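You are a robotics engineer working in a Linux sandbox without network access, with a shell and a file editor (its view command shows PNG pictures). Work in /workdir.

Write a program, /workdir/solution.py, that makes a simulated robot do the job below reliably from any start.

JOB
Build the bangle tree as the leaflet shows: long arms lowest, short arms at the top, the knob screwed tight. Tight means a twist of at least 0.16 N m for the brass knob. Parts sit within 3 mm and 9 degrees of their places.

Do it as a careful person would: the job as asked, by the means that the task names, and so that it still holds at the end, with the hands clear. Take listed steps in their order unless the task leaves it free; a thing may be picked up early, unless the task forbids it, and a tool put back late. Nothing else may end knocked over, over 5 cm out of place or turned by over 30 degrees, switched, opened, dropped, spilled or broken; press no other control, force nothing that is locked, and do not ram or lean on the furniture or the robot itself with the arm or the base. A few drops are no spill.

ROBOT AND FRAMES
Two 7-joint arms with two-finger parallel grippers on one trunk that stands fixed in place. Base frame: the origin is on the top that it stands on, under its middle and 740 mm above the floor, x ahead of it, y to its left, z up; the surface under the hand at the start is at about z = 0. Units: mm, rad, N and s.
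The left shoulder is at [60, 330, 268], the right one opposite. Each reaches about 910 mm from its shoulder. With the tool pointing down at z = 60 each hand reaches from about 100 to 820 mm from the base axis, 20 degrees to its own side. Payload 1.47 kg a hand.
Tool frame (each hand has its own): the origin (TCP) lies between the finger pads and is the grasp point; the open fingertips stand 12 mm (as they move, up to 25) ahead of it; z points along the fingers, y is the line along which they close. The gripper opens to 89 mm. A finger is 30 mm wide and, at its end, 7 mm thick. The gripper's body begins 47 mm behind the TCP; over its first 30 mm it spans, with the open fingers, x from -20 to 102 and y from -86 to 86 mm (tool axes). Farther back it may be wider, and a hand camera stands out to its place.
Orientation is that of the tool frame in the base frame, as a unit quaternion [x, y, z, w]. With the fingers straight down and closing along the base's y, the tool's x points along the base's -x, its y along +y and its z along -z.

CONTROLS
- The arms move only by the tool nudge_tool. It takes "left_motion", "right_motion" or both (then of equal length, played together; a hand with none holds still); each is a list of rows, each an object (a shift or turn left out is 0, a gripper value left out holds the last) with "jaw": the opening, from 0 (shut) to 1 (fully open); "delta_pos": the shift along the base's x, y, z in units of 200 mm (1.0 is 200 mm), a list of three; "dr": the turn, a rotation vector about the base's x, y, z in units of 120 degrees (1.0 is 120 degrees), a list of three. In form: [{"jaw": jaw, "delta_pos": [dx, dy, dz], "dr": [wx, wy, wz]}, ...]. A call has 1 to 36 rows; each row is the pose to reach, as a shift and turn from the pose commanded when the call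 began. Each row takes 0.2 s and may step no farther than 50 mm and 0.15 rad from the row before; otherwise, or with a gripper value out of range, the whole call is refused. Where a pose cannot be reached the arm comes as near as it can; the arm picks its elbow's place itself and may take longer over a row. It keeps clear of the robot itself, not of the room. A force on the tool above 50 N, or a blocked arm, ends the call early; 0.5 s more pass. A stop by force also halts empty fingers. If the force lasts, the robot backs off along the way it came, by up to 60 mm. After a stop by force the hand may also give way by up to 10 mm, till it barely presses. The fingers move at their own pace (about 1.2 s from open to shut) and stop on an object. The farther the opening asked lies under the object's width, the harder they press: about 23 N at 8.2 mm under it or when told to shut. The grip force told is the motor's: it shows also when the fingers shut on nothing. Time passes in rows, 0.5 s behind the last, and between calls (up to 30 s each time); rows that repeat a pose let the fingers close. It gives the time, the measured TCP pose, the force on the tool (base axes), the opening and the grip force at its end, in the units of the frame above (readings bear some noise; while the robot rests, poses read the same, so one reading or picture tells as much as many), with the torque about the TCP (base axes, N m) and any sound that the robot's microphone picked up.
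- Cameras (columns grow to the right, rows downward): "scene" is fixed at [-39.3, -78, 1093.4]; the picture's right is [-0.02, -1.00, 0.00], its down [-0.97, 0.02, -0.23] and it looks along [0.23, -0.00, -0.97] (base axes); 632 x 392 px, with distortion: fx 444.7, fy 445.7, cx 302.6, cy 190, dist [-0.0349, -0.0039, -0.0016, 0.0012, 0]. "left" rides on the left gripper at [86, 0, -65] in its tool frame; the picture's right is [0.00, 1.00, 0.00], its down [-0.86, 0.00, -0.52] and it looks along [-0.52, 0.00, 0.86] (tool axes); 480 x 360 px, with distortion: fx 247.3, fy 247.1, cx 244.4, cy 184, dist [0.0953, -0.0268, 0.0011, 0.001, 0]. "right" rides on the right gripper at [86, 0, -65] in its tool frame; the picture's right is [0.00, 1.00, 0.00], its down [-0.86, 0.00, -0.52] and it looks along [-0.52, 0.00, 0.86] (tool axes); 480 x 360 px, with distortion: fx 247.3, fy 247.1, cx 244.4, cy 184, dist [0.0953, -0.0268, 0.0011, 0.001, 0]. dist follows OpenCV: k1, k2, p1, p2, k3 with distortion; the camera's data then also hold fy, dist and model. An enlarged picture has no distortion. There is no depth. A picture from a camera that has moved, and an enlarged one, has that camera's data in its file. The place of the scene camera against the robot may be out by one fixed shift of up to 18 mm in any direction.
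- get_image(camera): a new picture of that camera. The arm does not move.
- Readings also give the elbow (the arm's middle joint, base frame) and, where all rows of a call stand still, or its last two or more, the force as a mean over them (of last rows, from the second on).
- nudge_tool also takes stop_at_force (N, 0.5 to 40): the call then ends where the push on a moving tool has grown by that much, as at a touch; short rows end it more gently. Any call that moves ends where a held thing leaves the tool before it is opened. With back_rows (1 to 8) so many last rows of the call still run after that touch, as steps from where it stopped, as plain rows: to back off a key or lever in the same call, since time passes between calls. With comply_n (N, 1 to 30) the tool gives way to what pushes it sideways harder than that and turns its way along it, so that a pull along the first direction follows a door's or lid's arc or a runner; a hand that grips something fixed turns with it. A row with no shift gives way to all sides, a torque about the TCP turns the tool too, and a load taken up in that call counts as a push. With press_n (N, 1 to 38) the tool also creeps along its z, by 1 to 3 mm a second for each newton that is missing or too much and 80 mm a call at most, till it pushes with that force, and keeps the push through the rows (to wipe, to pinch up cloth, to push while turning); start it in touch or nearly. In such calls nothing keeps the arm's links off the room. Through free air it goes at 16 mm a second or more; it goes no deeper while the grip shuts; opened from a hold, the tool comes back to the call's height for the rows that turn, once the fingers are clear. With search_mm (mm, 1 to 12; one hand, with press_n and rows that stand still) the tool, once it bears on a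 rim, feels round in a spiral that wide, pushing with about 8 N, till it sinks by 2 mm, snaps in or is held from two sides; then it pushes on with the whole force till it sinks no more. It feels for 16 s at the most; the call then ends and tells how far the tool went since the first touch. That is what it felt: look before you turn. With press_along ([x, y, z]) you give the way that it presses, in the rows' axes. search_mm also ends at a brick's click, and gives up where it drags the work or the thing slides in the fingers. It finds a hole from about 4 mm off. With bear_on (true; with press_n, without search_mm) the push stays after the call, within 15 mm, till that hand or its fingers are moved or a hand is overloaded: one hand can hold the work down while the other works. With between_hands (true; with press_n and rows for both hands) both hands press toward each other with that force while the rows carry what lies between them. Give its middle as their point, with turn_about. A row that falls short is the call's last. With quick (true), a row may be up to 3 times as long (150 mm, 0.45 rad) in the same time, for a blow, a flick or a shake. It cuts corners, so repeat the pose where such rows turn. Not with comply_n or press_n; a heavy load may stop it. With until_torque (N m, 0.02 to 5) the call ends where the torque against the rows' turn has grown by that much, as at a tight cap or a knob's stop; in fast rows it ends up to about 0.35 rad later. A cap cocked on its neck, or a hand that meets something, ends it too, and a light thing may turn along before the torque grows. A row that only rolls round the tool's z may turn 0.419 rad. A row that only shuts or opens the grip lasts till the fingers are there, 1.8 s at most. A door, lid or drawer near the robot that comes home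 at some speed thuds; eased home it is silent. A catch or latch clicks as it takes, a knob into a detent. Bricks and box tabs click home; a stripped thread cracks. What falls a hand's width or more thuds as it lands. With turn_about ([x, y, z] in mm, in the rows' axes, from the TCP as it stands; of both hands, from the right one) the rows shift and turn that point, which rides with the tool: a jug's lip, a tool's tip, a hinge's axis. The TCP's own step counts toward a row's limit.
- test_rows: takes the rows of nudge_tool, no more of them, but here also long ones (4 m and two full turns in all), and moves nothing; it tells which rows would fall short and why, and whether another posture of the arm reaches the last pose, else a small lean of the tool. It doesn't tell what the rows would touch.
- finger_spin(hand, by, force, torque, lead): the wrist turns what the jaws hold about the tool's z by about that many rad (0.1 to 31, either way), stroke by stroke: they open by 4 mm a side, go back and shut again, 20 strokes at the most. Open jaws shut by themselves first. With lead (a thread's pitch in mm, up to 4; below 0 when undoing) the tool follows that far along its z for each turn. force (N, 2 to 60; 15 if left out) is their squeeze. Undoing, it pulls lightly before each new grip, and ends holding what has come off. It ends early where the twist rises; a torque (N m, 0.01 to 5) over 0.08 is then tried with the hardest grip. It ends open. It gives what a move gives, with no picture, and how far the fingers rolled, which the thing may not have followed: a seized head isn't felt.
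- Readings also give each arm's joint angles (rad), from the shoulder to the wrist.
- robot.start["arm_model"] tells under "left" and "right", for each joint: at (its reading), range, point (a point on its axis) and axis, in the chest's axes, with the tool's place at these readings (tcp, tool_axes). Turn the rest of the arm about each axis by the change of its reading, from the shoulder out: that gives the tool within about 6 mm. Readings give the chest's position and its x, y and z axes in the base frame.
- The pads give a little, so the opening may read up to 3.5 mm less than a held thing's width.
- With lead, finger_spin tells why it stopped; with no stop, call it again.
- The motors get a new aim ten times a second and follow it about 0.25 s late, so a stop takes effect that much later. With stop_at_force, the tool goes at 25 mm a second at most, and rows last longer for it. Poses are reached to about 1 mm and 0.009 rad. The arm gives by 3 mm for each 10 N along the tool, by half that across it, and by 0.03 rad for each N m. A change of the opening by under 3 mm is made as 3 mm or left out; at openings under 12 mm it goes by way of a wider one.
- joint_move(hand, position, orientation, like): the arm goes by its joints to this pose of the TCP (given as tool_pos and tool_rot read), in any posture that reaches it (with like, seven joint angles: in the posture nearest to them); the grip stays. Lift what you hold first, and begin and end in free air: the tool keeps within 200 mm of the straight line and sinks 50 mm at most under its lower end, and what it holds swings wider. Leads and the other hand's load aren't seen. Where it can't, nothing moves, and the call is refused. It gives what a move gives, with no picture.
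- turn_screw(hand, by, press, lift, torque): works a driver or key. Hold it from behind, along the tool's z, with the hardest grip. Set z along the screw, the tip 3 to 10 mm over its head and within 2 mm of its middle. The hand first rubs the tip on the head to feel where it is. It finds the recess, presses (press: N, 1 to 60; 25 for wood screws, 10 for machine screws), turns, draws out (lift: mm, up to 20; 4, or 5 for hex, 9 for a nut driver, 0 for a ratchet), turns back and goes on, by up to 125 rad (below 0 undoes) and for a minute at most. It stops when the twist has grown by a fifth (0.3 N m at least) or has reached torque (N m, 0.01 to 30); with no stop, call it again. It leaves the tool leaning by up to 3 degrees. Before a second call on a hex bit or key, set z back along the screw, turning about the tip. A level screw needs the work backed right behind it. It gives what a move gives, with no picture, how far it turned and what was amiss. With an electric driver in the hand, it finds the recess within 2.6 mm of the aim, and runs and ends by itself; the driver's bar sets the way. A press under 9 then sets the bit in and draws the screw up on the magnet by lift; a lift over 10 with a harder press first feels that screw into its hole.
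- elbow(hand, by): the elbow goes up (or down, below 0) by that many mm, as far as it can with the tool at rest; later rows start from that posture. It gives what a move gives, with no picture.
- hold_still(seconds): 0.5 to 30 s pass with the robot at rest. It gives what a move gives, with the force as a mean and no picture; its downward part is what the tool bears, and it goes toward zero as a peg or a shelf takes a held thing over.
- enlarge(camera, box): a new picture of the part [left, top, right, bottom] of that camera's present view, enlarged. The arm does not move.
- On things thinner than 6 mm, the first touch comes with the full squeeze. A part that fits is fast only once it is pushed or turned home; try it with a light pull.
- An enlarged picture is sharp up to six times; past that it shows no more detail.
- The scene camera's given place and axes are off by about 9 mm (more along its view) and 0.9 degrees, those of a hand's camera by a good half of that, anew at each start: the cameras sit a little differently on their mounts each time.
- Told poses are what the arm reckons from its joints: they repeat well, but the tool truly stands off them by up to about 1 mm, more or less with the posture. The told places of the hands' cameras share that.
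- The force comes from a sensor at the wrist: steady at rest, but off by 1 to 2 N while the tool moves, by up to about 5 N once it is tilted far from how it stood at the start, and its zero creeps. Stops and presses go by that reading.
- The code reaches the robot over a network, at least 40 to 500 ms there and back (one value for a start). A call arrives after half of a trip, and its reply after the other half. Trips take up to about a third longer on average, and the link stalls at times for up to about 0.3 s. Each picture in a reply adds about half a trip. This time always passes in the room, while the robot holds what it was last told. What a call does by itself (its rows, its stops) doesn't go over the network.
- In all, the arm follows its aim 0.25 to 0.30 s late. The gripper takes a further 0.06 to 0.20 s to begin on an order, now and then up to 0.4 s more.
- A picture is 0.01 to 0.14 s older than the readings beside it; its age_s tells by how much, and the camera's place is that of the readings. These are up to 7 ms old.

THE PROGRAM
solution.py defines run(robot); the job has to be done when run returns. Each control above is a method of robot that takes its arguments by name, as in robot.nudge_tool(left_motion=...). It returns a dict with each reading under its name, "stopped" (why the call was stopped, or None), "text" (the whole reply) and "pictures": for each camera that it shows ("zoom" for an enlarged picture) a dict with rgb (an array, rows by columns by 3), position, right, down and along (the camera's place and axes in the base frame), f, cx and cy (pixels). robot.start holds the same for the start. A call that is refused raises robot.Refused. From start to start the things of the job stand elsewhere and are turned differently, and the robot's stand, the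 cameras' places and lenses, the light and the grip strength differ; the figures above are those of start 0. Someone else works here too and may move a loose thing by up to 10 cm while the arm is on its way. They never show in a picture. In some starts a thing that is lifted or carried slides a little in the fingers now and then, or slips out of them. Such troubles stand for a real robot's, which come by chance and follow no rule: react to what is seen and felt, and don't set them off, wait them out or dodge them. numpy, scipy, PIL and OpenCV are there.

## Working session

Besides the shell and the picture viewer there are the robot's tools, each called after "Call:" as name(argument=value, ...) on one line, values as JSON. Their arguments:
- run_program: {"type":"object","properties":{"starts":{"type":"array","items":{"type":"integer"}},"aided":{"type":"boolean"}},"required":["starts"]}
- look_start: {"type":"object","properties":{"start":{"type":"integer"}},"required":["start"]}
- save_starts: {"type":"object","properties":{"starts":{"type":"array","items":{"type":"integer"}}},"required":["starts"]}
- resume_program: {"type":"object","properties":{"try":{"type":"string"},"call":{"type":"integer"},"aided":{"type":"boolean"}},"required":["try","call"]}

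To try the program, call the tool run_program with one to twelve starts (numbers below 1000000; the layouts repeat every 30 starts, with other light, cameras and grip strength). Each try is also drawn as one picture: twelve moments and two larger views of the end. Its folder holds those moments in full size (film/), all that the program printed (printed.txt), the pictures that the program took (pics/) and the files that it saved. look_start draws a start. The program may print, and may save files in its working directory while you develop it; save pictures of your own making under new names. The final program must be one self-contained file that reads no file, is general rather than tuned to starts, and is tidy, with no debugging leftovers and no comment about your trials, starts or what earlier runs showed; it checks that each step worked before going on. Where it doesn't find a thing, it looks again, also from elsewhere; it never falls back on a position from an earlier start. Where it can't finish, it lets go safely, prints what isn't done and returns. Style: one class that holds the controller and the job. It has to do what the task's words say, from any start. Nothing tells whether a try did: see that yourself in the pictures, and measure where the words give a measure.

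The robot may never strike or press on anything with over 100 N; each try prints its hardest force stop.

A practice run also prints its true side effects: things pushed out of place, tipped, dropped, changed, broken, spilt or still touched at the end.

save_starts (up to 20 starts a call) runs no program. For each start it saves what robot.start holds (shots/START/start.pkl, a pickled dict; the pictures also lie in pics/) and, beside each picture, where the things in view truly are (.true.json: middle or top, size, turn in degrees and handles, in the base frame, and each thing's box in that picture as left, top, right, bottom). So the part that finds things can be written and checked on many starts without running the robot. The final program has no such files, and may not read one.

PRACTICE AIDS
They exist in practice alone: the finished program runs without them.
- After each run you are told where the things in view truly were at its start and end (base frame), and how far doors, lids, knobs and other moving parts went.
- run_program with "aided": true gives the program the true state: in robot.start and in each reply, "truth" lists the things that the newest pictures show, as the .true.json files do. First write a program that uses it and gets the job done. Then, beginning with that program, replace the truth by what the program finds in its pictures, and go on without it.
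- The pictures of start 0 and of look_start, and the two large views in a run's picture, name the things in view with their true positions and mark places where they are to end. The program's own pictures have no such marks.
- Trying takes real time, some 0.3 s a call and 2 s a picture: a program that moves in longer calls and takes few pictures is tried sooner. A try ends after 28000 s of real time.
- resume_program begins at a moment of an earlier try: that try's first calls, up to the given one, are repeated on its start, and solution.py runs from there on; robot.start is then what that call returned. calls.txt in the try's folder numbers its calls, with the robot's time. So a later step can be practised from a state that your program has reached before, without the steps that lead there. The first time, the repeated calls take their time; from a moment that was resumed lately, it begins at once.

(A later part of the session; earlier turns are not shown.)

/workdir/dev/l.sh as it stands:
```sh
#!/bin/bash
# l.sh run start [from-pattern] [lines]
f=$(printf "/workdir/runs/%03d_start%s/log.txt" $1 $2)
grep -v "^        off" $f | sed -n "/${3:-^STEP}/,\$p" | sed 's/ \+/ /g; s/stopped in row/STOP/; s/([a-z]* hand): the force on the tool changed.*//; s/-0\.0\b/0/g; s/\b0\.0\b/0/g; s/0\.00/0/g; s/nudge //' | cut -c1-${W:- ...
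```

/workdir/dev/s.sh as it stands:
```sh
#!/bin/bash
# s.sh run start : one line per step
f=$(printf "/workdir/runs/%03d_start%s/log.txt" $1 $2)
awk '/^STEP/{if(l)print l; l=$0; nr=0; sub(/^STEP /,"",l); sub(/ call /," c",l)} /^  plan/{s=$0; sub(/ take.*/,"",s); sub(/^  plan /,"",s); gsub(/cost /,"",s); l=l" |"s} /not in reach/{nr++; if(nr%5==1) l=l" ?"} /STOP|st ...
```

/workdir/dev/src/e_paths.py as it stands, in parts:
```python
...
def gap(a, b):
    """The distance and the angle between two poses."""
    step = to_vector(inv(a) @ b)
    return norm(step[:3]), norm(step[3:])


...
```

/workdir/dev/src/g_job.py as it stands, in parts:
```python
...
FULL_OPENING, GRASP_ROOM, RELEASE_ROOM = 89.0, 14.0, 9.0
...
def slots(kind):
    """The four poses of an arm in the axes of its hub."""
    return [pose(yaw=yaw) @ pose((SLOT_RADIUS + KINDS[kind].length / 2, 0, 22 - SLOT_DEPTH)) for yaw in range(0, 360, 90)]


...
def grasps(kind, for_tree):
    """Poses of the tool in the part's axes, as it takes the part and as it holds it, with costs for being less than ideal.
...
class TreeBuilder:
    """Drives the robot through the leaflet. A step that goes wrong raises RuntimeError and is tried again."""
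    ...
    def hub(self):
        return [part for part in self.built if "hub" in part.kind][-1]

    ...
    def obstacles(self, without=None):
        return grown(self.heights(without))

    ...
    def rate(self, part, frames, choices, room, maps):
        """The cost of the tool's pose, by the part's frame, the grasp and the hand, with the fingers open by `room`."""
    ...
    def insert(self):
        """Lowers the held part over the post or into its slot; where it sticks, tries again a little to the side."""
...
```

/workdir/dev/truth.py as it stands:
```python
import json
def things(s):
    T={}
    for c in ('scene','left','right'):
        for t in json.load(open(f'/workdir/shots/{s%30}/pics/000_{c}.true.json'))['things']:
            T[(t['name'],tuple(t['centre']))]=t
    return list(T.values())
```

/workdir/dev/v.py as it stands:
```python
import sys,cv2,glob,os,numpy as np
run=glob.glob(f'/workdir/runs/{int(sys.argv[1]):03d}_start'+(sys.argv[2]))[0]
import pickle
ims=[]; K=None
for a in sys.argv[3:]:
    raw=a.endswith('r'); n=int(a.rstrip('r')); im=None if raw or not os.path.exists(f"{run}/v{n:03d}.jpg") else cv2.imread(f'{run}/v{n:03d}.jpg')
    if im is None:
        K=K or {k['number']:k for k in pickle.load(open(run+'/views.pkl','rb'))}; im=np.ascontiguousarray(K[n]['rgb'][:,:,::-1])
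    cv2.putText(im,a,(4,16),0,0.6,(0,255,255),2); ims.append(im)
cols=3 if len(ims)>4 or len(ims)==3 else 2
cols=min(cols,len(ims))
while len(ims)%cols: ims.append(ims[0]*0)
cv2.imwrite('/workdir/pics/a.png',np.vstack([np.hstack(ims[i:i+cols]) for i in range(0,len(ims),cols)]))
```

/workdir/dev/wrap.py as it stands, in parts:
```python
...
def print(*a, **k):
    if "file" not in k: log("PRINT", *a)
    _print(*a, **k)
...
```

View /workdir/pics/a.png

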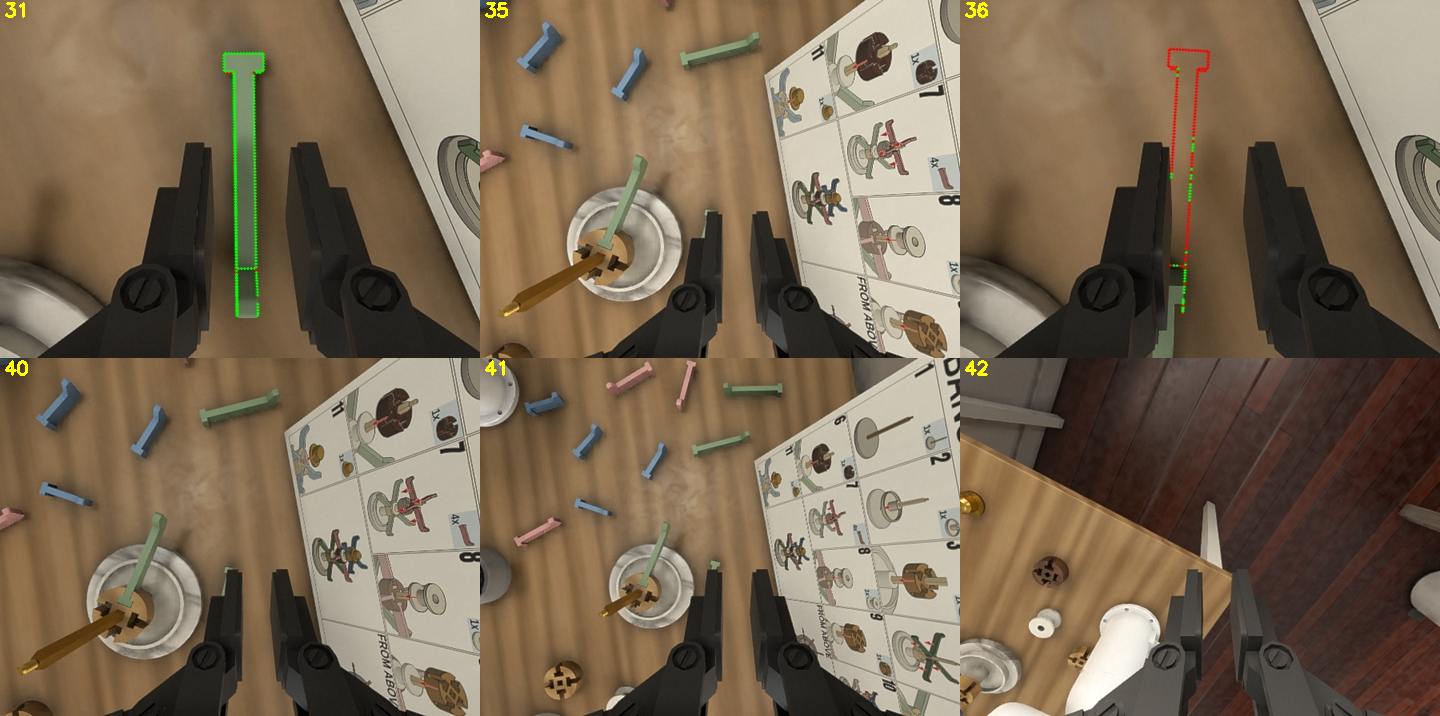

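```bash
cd /workdir && W=150 dev/l.sh 23 0 "^STEP 5 long arm t 526" 14; python3 dev/v.py 23 0 57 59 63; W=250 dev/l.sh 23 0 "^STEP 6 spool t 1348" 34 | cut -c1-150
```

```text
STEP 5 long arm t 526.1 call 281
 plan long arm left DETOUR cost 6.9 take [413.3 -69.6 27.5|-114.8 0 -180.0] give [424.8 107.7 27.2|-69.8 0 -180.0]
 t538.2 l 1 [414.2 -75.9 81.9|-114.7 0.1 180.0] F [-0.2 0.2 0.1] o 22.0 j3 0.3 j7 -1.0 e 515 
 t539.6 l 3 [413.2 -69.9 82.6|-114.7 0.1 180.0] F [-0.2 0.1 -0.1] o 22.0 j3 0.3 j7 -1.1 e 517 
 fit [59] ['long arm'] share 0.88 n 167 (-0.06 -0.07 0.13|-0 -0.01 -0.01) [400.9 -96.3 0.1|-114.8 0 0]
 t542.8 l 3 [413.3 -69.5 62.2|-114.7 0.1 180.0] F [-0.1 0.4 -0.2] o 22.0 j3 0.2 j7 -1.1 e 511 
 t544.9 l 7 [412.8 -70.2 27.0|-114.8 0.1 180.0] F [-0.3 0.3 -0.2] o 22.0 j3 0.2 j7 -1.0 e 498 
 t546.5 l 1 [412.8 -70.1 27.1|-114.8 0.1 180.0] F [-0.2 0.3 -0.1] o 8.0 j3 0.2 j7 -1.0 e 498 
 t550.5 l 16 [425.3 107.1 47.1|-69.9 0.4 -179.8] F [ 0. 0.3 -0.2] o 8.0 j3 0.1 j7 -0.6 e 546 
 t553.9 l 12 [425.5 107.5 29.2|-70.2 -0.5 180.0] F [-0.2 0.3 -0.1] o 8.0 j3 0.1 j7 -0.7 e 541 STOP 12 
 t555.0 l 1 [425.4 107.4 29.3|-70.0 -0.1 -179.8] F [ 0.1 0.2 -0.2] o 17.2 j3 0.1 j7 -0.6 e 541 
 t556.4 l 3 [425.0 107.5 59.6|-70.1 -0.2 -179.8] F [ 0. 0.1 -0.5] o 17.2 j3 0.1 j7 -0.7 e 550 
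STEP 5 long arm t 556.4 call 293
 not in reach l 5 [265.2 -131.0 91.4|-122.5 24.0 -180.0] left hand would fall short: row 6 (row 6: the arm would meet the other arm; short by 54.0 mm 
STEP 6 spool t 1348.4 call 824
 plan spool right tree cost 7.2 take [554.6 -422.7 29.0|-75.0 32.0 180.0] give [312.7 -51.0 107.0|11.7 32.0 180.0]
 t1355.7 r 1 [348.7 -70.9 215.2|-19.9 8.0 -180.0] F [ 0.8 -0.3 0.4] o 61.5 j3 -0.2 j7 1.0 e 565 
 t1360.0 r 17 [554.8 -423.0 84.1|-75.2 31.9 179.8] F [0.7 0.1 0.3] o 61.5 j3 -0.6 j7 0.5 e 479 
 fit [149] ['spool'] share 0.95 n 319 (0.59 -1.49 1.38|0.02 -0.01 -0) [550.7 -410.6 1.4|0 0 0]
 t1362.9 r 3 [553.8 -421.5 64.1|-75.2 32.0 179.7] F [ 1.2 -0.3 0. ] o 61.5 j3 -0.6 j7 0.5 e 471 
 t1365.3 r 8 [553.5 -421.2 29.2|-74.9 32.0 -179.8] F [0.9 0. 0. ] o 61.5 j3 -0.6 j7 0.4 e 457 
 t1367.2 r 1 [553.5 -421.2 29.3|-74.9 32.0 -179.8] F [1.1 0. 0.1] o 44.5 j3 -0.6 j7 0.4 e 457 
 t1372.2 r 21 [312.6 -51.0 237.9|11.3 31.9 -180.0] F [ 0.8 0.2 -0.1] o 44.5 j3 -0.2 j7 0.4 e 556 
 t1373.8 r 4 [300.9 2.7 238.2|11.8 32.0 -179.9] F [ 0.5 -0.2 -0.2] o 44.5 j3 -0.1 j7 0.5 e 548 
 fit [150] ['spool'] share 0.61 n 117 (-0.34 -0.57 -1.71|-3.05 -0.73 0) [290.1 -0.1 208.4|86.7 -0.9 -3.0]
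 t1377.2 r 5 [323.5 -105.1 237.7|11.6 31.9 -179.9] F [ 0.5 -0.1 0.1] o 44.5 j3 -0.2 j7 0.3 e 560 
 fit [151] ['spool'] share 0.58 n 110 (-0.02 -0 -0.02|-0.10 -0.02 0) [313.5 -108.0 208.6|86.7 -0.9 -3.1]
 fit [150, 151] ['foot'] share 0.76 n 350 (-0.36 0.36 0.72|0.02 -0 1.20) [301.0 -53.6 0.7|72.9 0 0]
 t1380.6 r 5 [313.6 -49.6 230.2|12.8 35.5 -179.9] F [ 1. -0.1 -0.2] o 44.5 j3 -0.1 j7 0.4 e 550 
 t1381.6 r 1 [313.4 -51.0 227.9|12.9 35.0 -179.9] F [ 0.2 0.1 -0.1] o 44.5 j3 -0.1 j7 0.4 e 551 
 t1386.2 r 19 [312.2 -50.6 206.0|12.9 35.0 -179.9] F [ 1. -0.2 0. ] o 44.5 j3 -0.1 j7 0.4 e 549 
 t1390.9 r 20 [312.7 -50.7 111.0|12.9 35.0 -179.9] F [ 1.1 -0.3 0.1] o 44.5 j3 -0.2 j7 0.3 e 533 
 t1392.7 r 5 [312.7 -50.8 109.1|12.9 35.0 180.0] F [ 0.9 -0.5 0.7] o 44.5 j3 -0.2 j7 0.3 e 533 STOP 5 
 t1394.6 r 6 [312.8 -50.9 240.1|12.9 35.0 -179.9] F [ 0.8 0.2 -0.2] o 44.5 j3 -0.2 j7 0.4 e 551 
 t1396.4 r 4 [302.1 3.7 238.6|12.0 35.5 -179.9] F [ 0.5 0. -0.1] o 44.5 j3 -0.1 j7 0.5 e 542 
 fit [152] ['spool'] share 0.57 n 109 (0.02 0.04 0.01|0.03 0.02 -0) [290.0 0.3 209.4|87.0 0.1 0.2]
 t1399.7 r 5 [324.1 -104.5 238.7|11.9 35.4 -179.9] F [ 0.9 -0.1 -0.1] o 44.5 j3 -0.2 j7 0.3 e 557 
 fit [153] ['spool'] share 0.64 n 121 (-0.14 0.07 0|0.02 0.06 -0) [312.5 -107.0 210.1|87.0 0.1 0.3]
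 fit [152, 153] ['foot'] share 0.75 n 335 (-0.13 -0.18 1.00|0.03 0.01 0.97) [301.6 -53.5 1.0|72.7 0 0]
 t1403.2 r 5 [312.9 -50.5 231.3|12.8 35.3 -179.6] F [ 0.5 -0.3 0.2] o 44.5 j3 -0.2 j7 0.4 e 551 
 t1404.2 r 1 [313.0 -50.6 227.8|12.6 34.9 -179.7] F [ 0.7 0. -0.2] o 44.5 j3 -0.2 j7 0.4 e 551 
 t1408.8 r 19 [312.3 -50.2 205.8|12.7 34.8 -179.8] F [ 1.2 0.1 -0.2] o 44.5 j3 -0.1 j7 0.4 e 549 
 t1413.3 r 19 [312.7 -50.7 111.0|12.7 34.8 -179.8] F [0.9 0.3 0.3] o 44.5 j3 -0.2 j7 0.3 e 534 
 t1415.2 r 5 [312.8 -50.6 109.2|12.7 34.8 -179.8] F [ 0.7 -0.1 0.9] o 44.5 j3 -0.2 j7 0.3 e 533 STOP 5 
 t1417.1 r 6 [312.2 -51.0 240.2|13.0 35.2 -180.0] F [ 0.6 0. -0.2] o 44.5 j3 -0.2 j7 0.4 e 551 
 t1418.9 r 4 [302.0 3.9 238.6|11.7 35.2 -179.8] F [ 1.3 -0.3 -0.1] o 44.5 j3 -0.1 j7 0.5 e 542 
 fit [154] ['spool'] share 0.63 n 120 (0.01 0.02 -0.01|0.04 -0.03 -0) [290.1 0.4 209.3|86.6 -0.1 0.1]
 t1422.3 r 5 [324.0 -104.5 239.1|11.8 35.2 -179.7] F [ 0.6 -0.2 -0.1] o 44.5 j3 -0.2 j7 0.3 e 557 
```

View /workdir/pics/a.png

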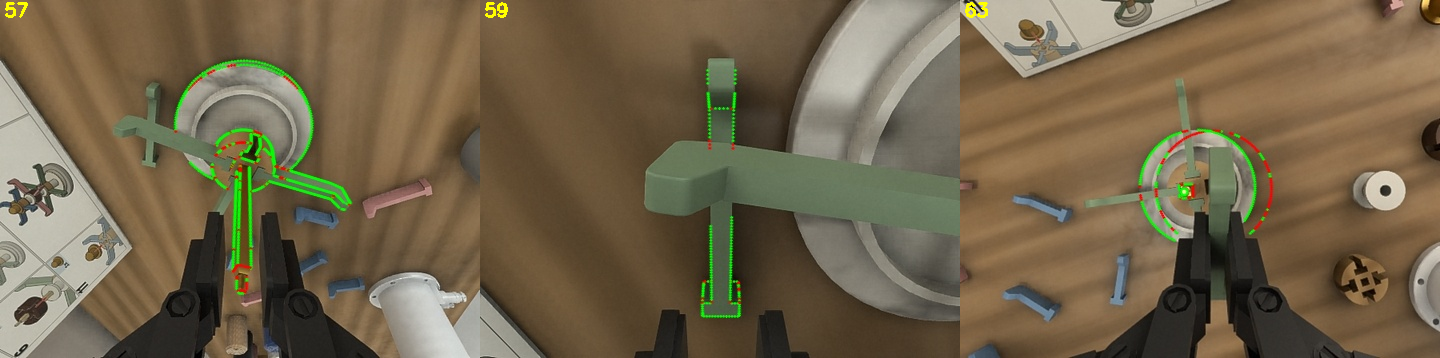

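```bash
cd /workdir && dev/s.sh 23 9 | head -20; W=230 dev/l.sh 23 9 "^STEP 0 - t 1" 400 | grep -E "site|plan|not in|STEP" | sed 's/hand would fall short: row [0-9, ]*//; s/(1 is at the shoulder)//; s/another posture.*reaches/AP/' | head -44; grep -h -A9 "plan \(dish\|spool\).* tree" runs/023_start*/log.txt | grep -o " o [0-9.]*" | sort | uniq -c | tr '\n' ' '
```

```text
0 - t 0.0 c0
0 - t 124.6 c54 |long arm right DETOUR 3.5 s |long arm right DETOUR 3.0 s |long arm right DETOUR 3.0 s |long arm right DETOUR 3.5 s |foot right DETOUR 1.7 s
0 dish t 296.5 c120 |dish right tree 2.1 s
1 pale hub t 341.9 c146 |pale hub right tree 1.3 s
2 long arm t 387.5 c172 |long arm right tree 1.6
3 long arm t 425.6 c199 |long arm right tree 1.7 s
4 long arm t 464.0 c226 |long arm right tree 2.1 s
5 long arm t 506.3 c253 ? |long arm right DETOUR 11.1 s
5 long arm t 545.6 c269 !!no way was found to bring a long arm to its place
5 long arm t 578.2 c285 !!no way was found to bring a long arm to its place
5 long arm t 609.4 c301 !!no way was found to bring a long arm to its place
5 long arm t 643.9 c317 !!no way was found to bring a long arm to its place
5 long arm t 673.0 c333 !!no way was found to bring a long arm to its place
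5 long arm t 707.3 c349 !!no way was found to bring a long arm to its place
5 long arm t 738.8 c365 !!no way was found to bring a long arm to its place
5 long arm t 770.7 c381 !!no way was found to bring a long arm to its place
5 long arm t 804.5 c397 !!no way was found to bring a long arm to its place
5 long arm t 838.6 c413 !!no way was found to bring a long arm to its place ?
5 long arm t 870.7 c432 !!no way was found to bring a long arm to its place !!Not done; not on the tree: long arm, spool, dark hub, medium arm, medium arm, medium arm, me
STEP 0 - t 124.6 call 54
 site [347.3 -164.0 0|104.8 0 0] from [217.3 -344.0 0|104.8 0 0]
 plan long arm right DETOUR cost 3.5 take [445.1 -44.5 27.2|-2.8 0 180.0] give [515.9 -50.1 27.2|42.2 0 180.0]
 plan long arm right DETOUR cost 3.0 take [397.9 -160.9 27.2|-22.9 0 180.0] give [295.0 45.0 27.2|22.1 0 180.0]
 plan long arm right DETOUR cost 3.0 take [356.3 -93.7 27.2|3.8 0 180.0] give [120.0 -690.0 27.2|-86.2 0 180.0]
 plan long arm right DETOUR cost 3.5 take [343.7 -260.9 27.2|92.9 0 180.0] give [540.0 -655.0 27.2|2.9 0 180.0]
 plan foot right DETOUR cost 1.7 take [229.7 -340.7 178.7|14.8 32.0 180.0] give [359.7 -160.7 178.7|14.8 32.0 180.0]
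STEP 0 dish t 296.5 call 120
 plan dish right tree cost 2.1 take [397.9 -543.1 43.0|-30.0 40.0 180.0] give [363.2 -163.0 59.0|-0.2 40.0 180.0]
STEP 1 pale hub t 341.9 call 146
 plan pale hub right tree cost 1.3 take [225.8 -665.6 28.2|-35.7 40.0 180.0] give [361.1 -163.7 84.2|-0.2 40.0 180.0]
STEP 2 long arm t 387.5 call 172
 plan long arm right tree cost 1.6 take [296.0 45.1 29.9|22.1 12.0 180.0] give [410.1 -146.9 89.9|15.0 12.0 180.0]
STEP 3 long arm t 425.6 call 199
 plan long arm right tree cost 1.7 take [506.3 -58.3 29.9|42.2 12.0 180.0] give [331.8 -101.8 89.9|105.2 12.0 180.0]
STEP 4 long arm t 464.0 call 226
 plan long arm right tree cost 2.1 take [120.9 -692.1 29.9|-86.1 12.0 180.0] give [364.9 -226.0 89.9|-74.8 12.0 180.0]
STEP 5 long arm t 506.3 call 253
 not in reach r 5 [285.9 -180.6 89.9|-164.5 12.0 -180.0] right (row 11: joint 3, 7 at its end ; short by 12.0 mm and 0.401 rad; AP the last po
 not in reach r 5 [287.1 -180.3 91.4|-164.5 24.0 -180.0] right (row 11: joint 3, 7 at its end ; short by 11.0 mm and 0.419 rad; AP the last po
 plan long arm right DETOUR cost 11.1 take [540.3 -655.6 27.2|2.7 0 180.0] give [295.0 -585.0 27.2|-132.3 0 -180.0]
STEP 5 long arm t 545.6 call 269
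STEP 5 long arm t 578.2 call 285
STEP 5 long arm t 609.4 call 301
STEP 5 long arm t 643.9 call 317
STEP 5 long arm t 673.0 call 333
STEP 5 long arm t 707.3 call 349
STEP 5 long arm t 738.8 call 365
STEP 5 long arm t 770.7 call 381
STEP 5 long arm t 804.5 call 397
STEP 5 long arm t 838.6 call 413
 not in reach r 1 [355.2 -202.5 239.7|100.0 -31.0 180.0] right (row 4: the arm would meet the robot's body; short by 27.0 mm and 0.925 rad; AP the last pose)
 not in reach r 1 [368.2 -197.8 239.7|120.0 -31.0 180.0] right (row 4: the arm would meet the robot's body; short by 20.0 mm and 0.698 rad; AP the last pose)
 not in reach r 1 [341.4 -202.5 239.7|80.0 -31.0 180.0] right (row 4: the arm would meet the robot's body; short by 34.0 mm and 1.152 rad; AP the last pose)
STEP 5 long arm t 870.7 call 432
      2  o 29.5       3  o 29.7       1  o 31.1       3  o 32.0       3  o 32.1       8  o 43.6       8  o 44.0       9  o 44.5       2  o 60.8       2  o 61.2       8  o 61.5 
```

```bash
cd /workdir && cat >> dev/lib.py <<'E'
import gzip
def loadstate(n,s,c):
    b=TreeBuilder.__new__(TreeBuilder); vars(b).update(pickle.load(gzip.open(f'/workdir/runs/{n:03d}_start{s}/states/{c}.pkl','rb')))
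    b.room=b.room.astype(np.float32); b.reserved=b.reserved.astype(np.float32); return b
def br(T):
    e=Rotation.from_matrix(T[:3,:3]).as_euler('ZYX',degrees=True); return "[%.1f %.1f %.1f|%.1f %.1f %.1f]"%(*T[:3,3],*e)
E
cat > dev/t14.py <<'E'
exec(open('/workdir/dev/lib.py').read())
b=loadstate(23,9,269); kind='long arm'
seats=[b.hub().seat@s for s in slots(kind)]; seats=[s for s in seats if all(gap(s,p.seat)[0]>20 for p in b.built)]
goals=[b.foot.frame@s for s in seats]; W=grasps(kind,True); print([br(t) for h,t in b.barred])
g=b.rate([p for p in b.loose if p.kind==kind][0],goals,W.holding,RELEASE_ROOM,b.obstacles())[0]
p=[p for p in b.loose if p.kind==kind][0]
t=b.rate(p,[p.frame],W.taking,GRASP_ROOM,b.obstacles(p))[0]
for h,a,c in zip(W.holding,g,t): print(br(goals[0]@h),a,c)
E
python3 dev/t14.py | head -12
```

```text
['[285.9 -180.6 89.9|-164.5 12.0 -180.0]', '[287.1 -180.3 91.4|-164.5 24.0 -180.0]']
[302.3 -176.1 87.2|-164.5 0.0 -180.0] [100.55 102.44] [120.5   0.5]
[297.5 -177.4 89.9|-164.5 12.0 -180.0] [  6.54 109.33] [117.61   0.49]
[292.9 -178.7 91.4|-164.5 24.0 -180.0] [  3.03 107.39] [115.26   0.48]
[308.4 -174.4 90.4|-164.5 -15.0 -180.0] [100.73 102.41] [124.84   0.71]
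[314.0 -172.9 91.7|-164.5 -30.0 -180.0] [101.02 102.49] [129.63   0.91]
[302.3 -176.1 87.2|15.5 0.0 180.0] [100.24 100.15] [119.47   0.27]
[307.2 -174.7 89.9|15.5 12.0 180.0] [100.27 100.  ] [122.83   0.26]
[311.8 -173.5 91.4|15.5 24.0 180.0] [100.36 100.  ] [126.52   0.25]
[296.3 -177.8 90.4|15.5 -15.0 180.0] [100.33 101.4 ] [115.97   0.44]
[290.7 -179.3 91.7|15.5 -30.0 180.0] [  6.44 109.55] [113.34   0.62]
[296.6 -177.7 87.2|-164.5 0.0 -180.0] [100.54 102.48] [120.16   0.49]
```

```bash
cd /workdir && for f in runs/021_start0 runs/023_start*; do echo $f; awk '/plan (dish|spool|pale hub|dark hub).* tree/{p=1; l=$2" "$(NF-6)" "$(NF-5); n=0; o=""} p&&/ o [0-9]/{match($0,/ o [0-9.]+/); o=substr($0,RSTART,RLENGTH)} p&&/fit.*(dish|spool|hub)/{n++; if(n==2){match($0,/share.*\)/); print "  ",l,o,substr($0,RSTART,RLENGTH); p=0}}' $f/log.txt; done; python3 - <<'E'
import sys; sys.path.insert(0,'/workdir/dev')
from truth import *
print([(s,*map(int,t['centre'][:2])) for s in range(30) for t in things(s) if 'foot' in t['name']])
import pickle
S=pickle.load(open('/workdir/shots/0/start.pkl','rb')); print([j['range'] for j in S['arm_model']['right']['joints']] if 'joints' in S['arm_model']['right'] else S['arm_model']['right'])
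E
```

```text
runs/021_start0
runs/023_start0
   dish 180.0] give  o 32.0 share 0.89 n 244 (0.73 0.79 -1.45|-1.01 0.34 0.00)
   pale 180.0] give  o 57.2 share 0.93 n 153 (-0.64 0.18 -0.16|-0.06 0.28 0.05)
   spool 180.0] give  o 44.5 share 0.61 n 117 (-0.34 -0.57 -1.71|-3.05 -0.73 0.00)
   spool 180.0] give  o 44.5 share 0.65 n 170 (-0.50 0.20 -0.06|0.14 0.13 -0.00)
   dark 180.0] give  o 57.2 share 0.87 n 169 (-0.54 -0.35 0.15|0.15 0.19 0.24)
   spool 180.0] give  o 44.5 share 0.74 n 196 (-1.22 -0.66 -0.28|0.24 0.25 -0.00)
   pale 180.0] give  o 57.2 share 0.91 n 427 (-0.29 -0.54 0.00|0.07 0.06 -0.10)
runs/023_start16
   dish 180.0] give  o 29.7 share 0.35 n 80 (0.84 -1.02 -1.60|-0.91 -1.49 0.00)
runs/023_start2
   dish 180.0] give  o 32.1 share 0.78 n 186 (0.54 0.82 -0.15|0.29 -0.02 0.00)
   pale 180.0] give  o 58.0 share 0.77 n 141 (-0.47 0.00 -0.13|-0.26 0.13 -0.08)
runs/023_start9
   dish 180.0] give  o 29.5 share 0.85 n 191 (-1.80 0.49 0.03|-0.57 -0.28 -0.00)
   pale 180.0] give  o 58.0 share 0.78 n 149 (-0.24 0.02 -0.16|0.15 0.01 -0.10)
[(0, 303, -72), (1, 339, -46), (2, 280, -95), (3, 230, -365), (4, 277, 30), (5, 275, -52), (6, 331, -56), (7, 261, -346), (8, 231, -461), (9, 217, -345), (10, 330, -45), (11, 315, -56), (12, 339, -360), (13, 202, -490), (14, 269, -385), (15, 275, -228), (16, 361, -140), (17, 308, -131), (18, 365, -281), (19, 355, -328), (20, 278, -358), (21, 401, -71), (22, 404, -429), (23, 297, -131), (24, 291, -510), (25, 346, -111), (26, 363, -195), (27, 361, -469), (28, 276, -40), (29, 427, 92)]
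{'at': [1.30114, -0.74979, -0.71332, 2.13401, -0.46286, 1.61478, -2.42828], 'range': [[-3.05433, 3.05433], [-2.02458, 2.05949], [-3.05433, 3.05433], [-0.05236, 3.15905], [-3.05433, 3.05433], [-1.65806, 3.10669], [-3.05433, 3.05433]], 'point': [[60.0, -330.0, 0.0], [60.0, -330.0, 0.0], [6.8, -522.5, 214.5], [47.7, -503.6, 241.5], [326.5, -307.6, 326.2], [326.5, -307.6, 326.2], [384.0, -257.8, 229.3]], 'axis': [[0.0, 0.0, 1.0], [-0.9639, 0.2664, 0.0], [-0.1815, -0.6568, 0.7319], [-0.6014, 0.663, 0.4459], [0.7548, 0.6544, 0.045], [-0.6551, 0.7556, -0.0002], [0.0009, 0.0005, -1.0]], 'slides': [False, False, False, False, False, False, False], 'tcp': [384.1, -257.7, 79.5], 'tool_axes': [[-1.0, -0.001, -0.0009], [-0.001, 1.0, 0.0005], [0.0009, 0.0005, -1.0]]}
```

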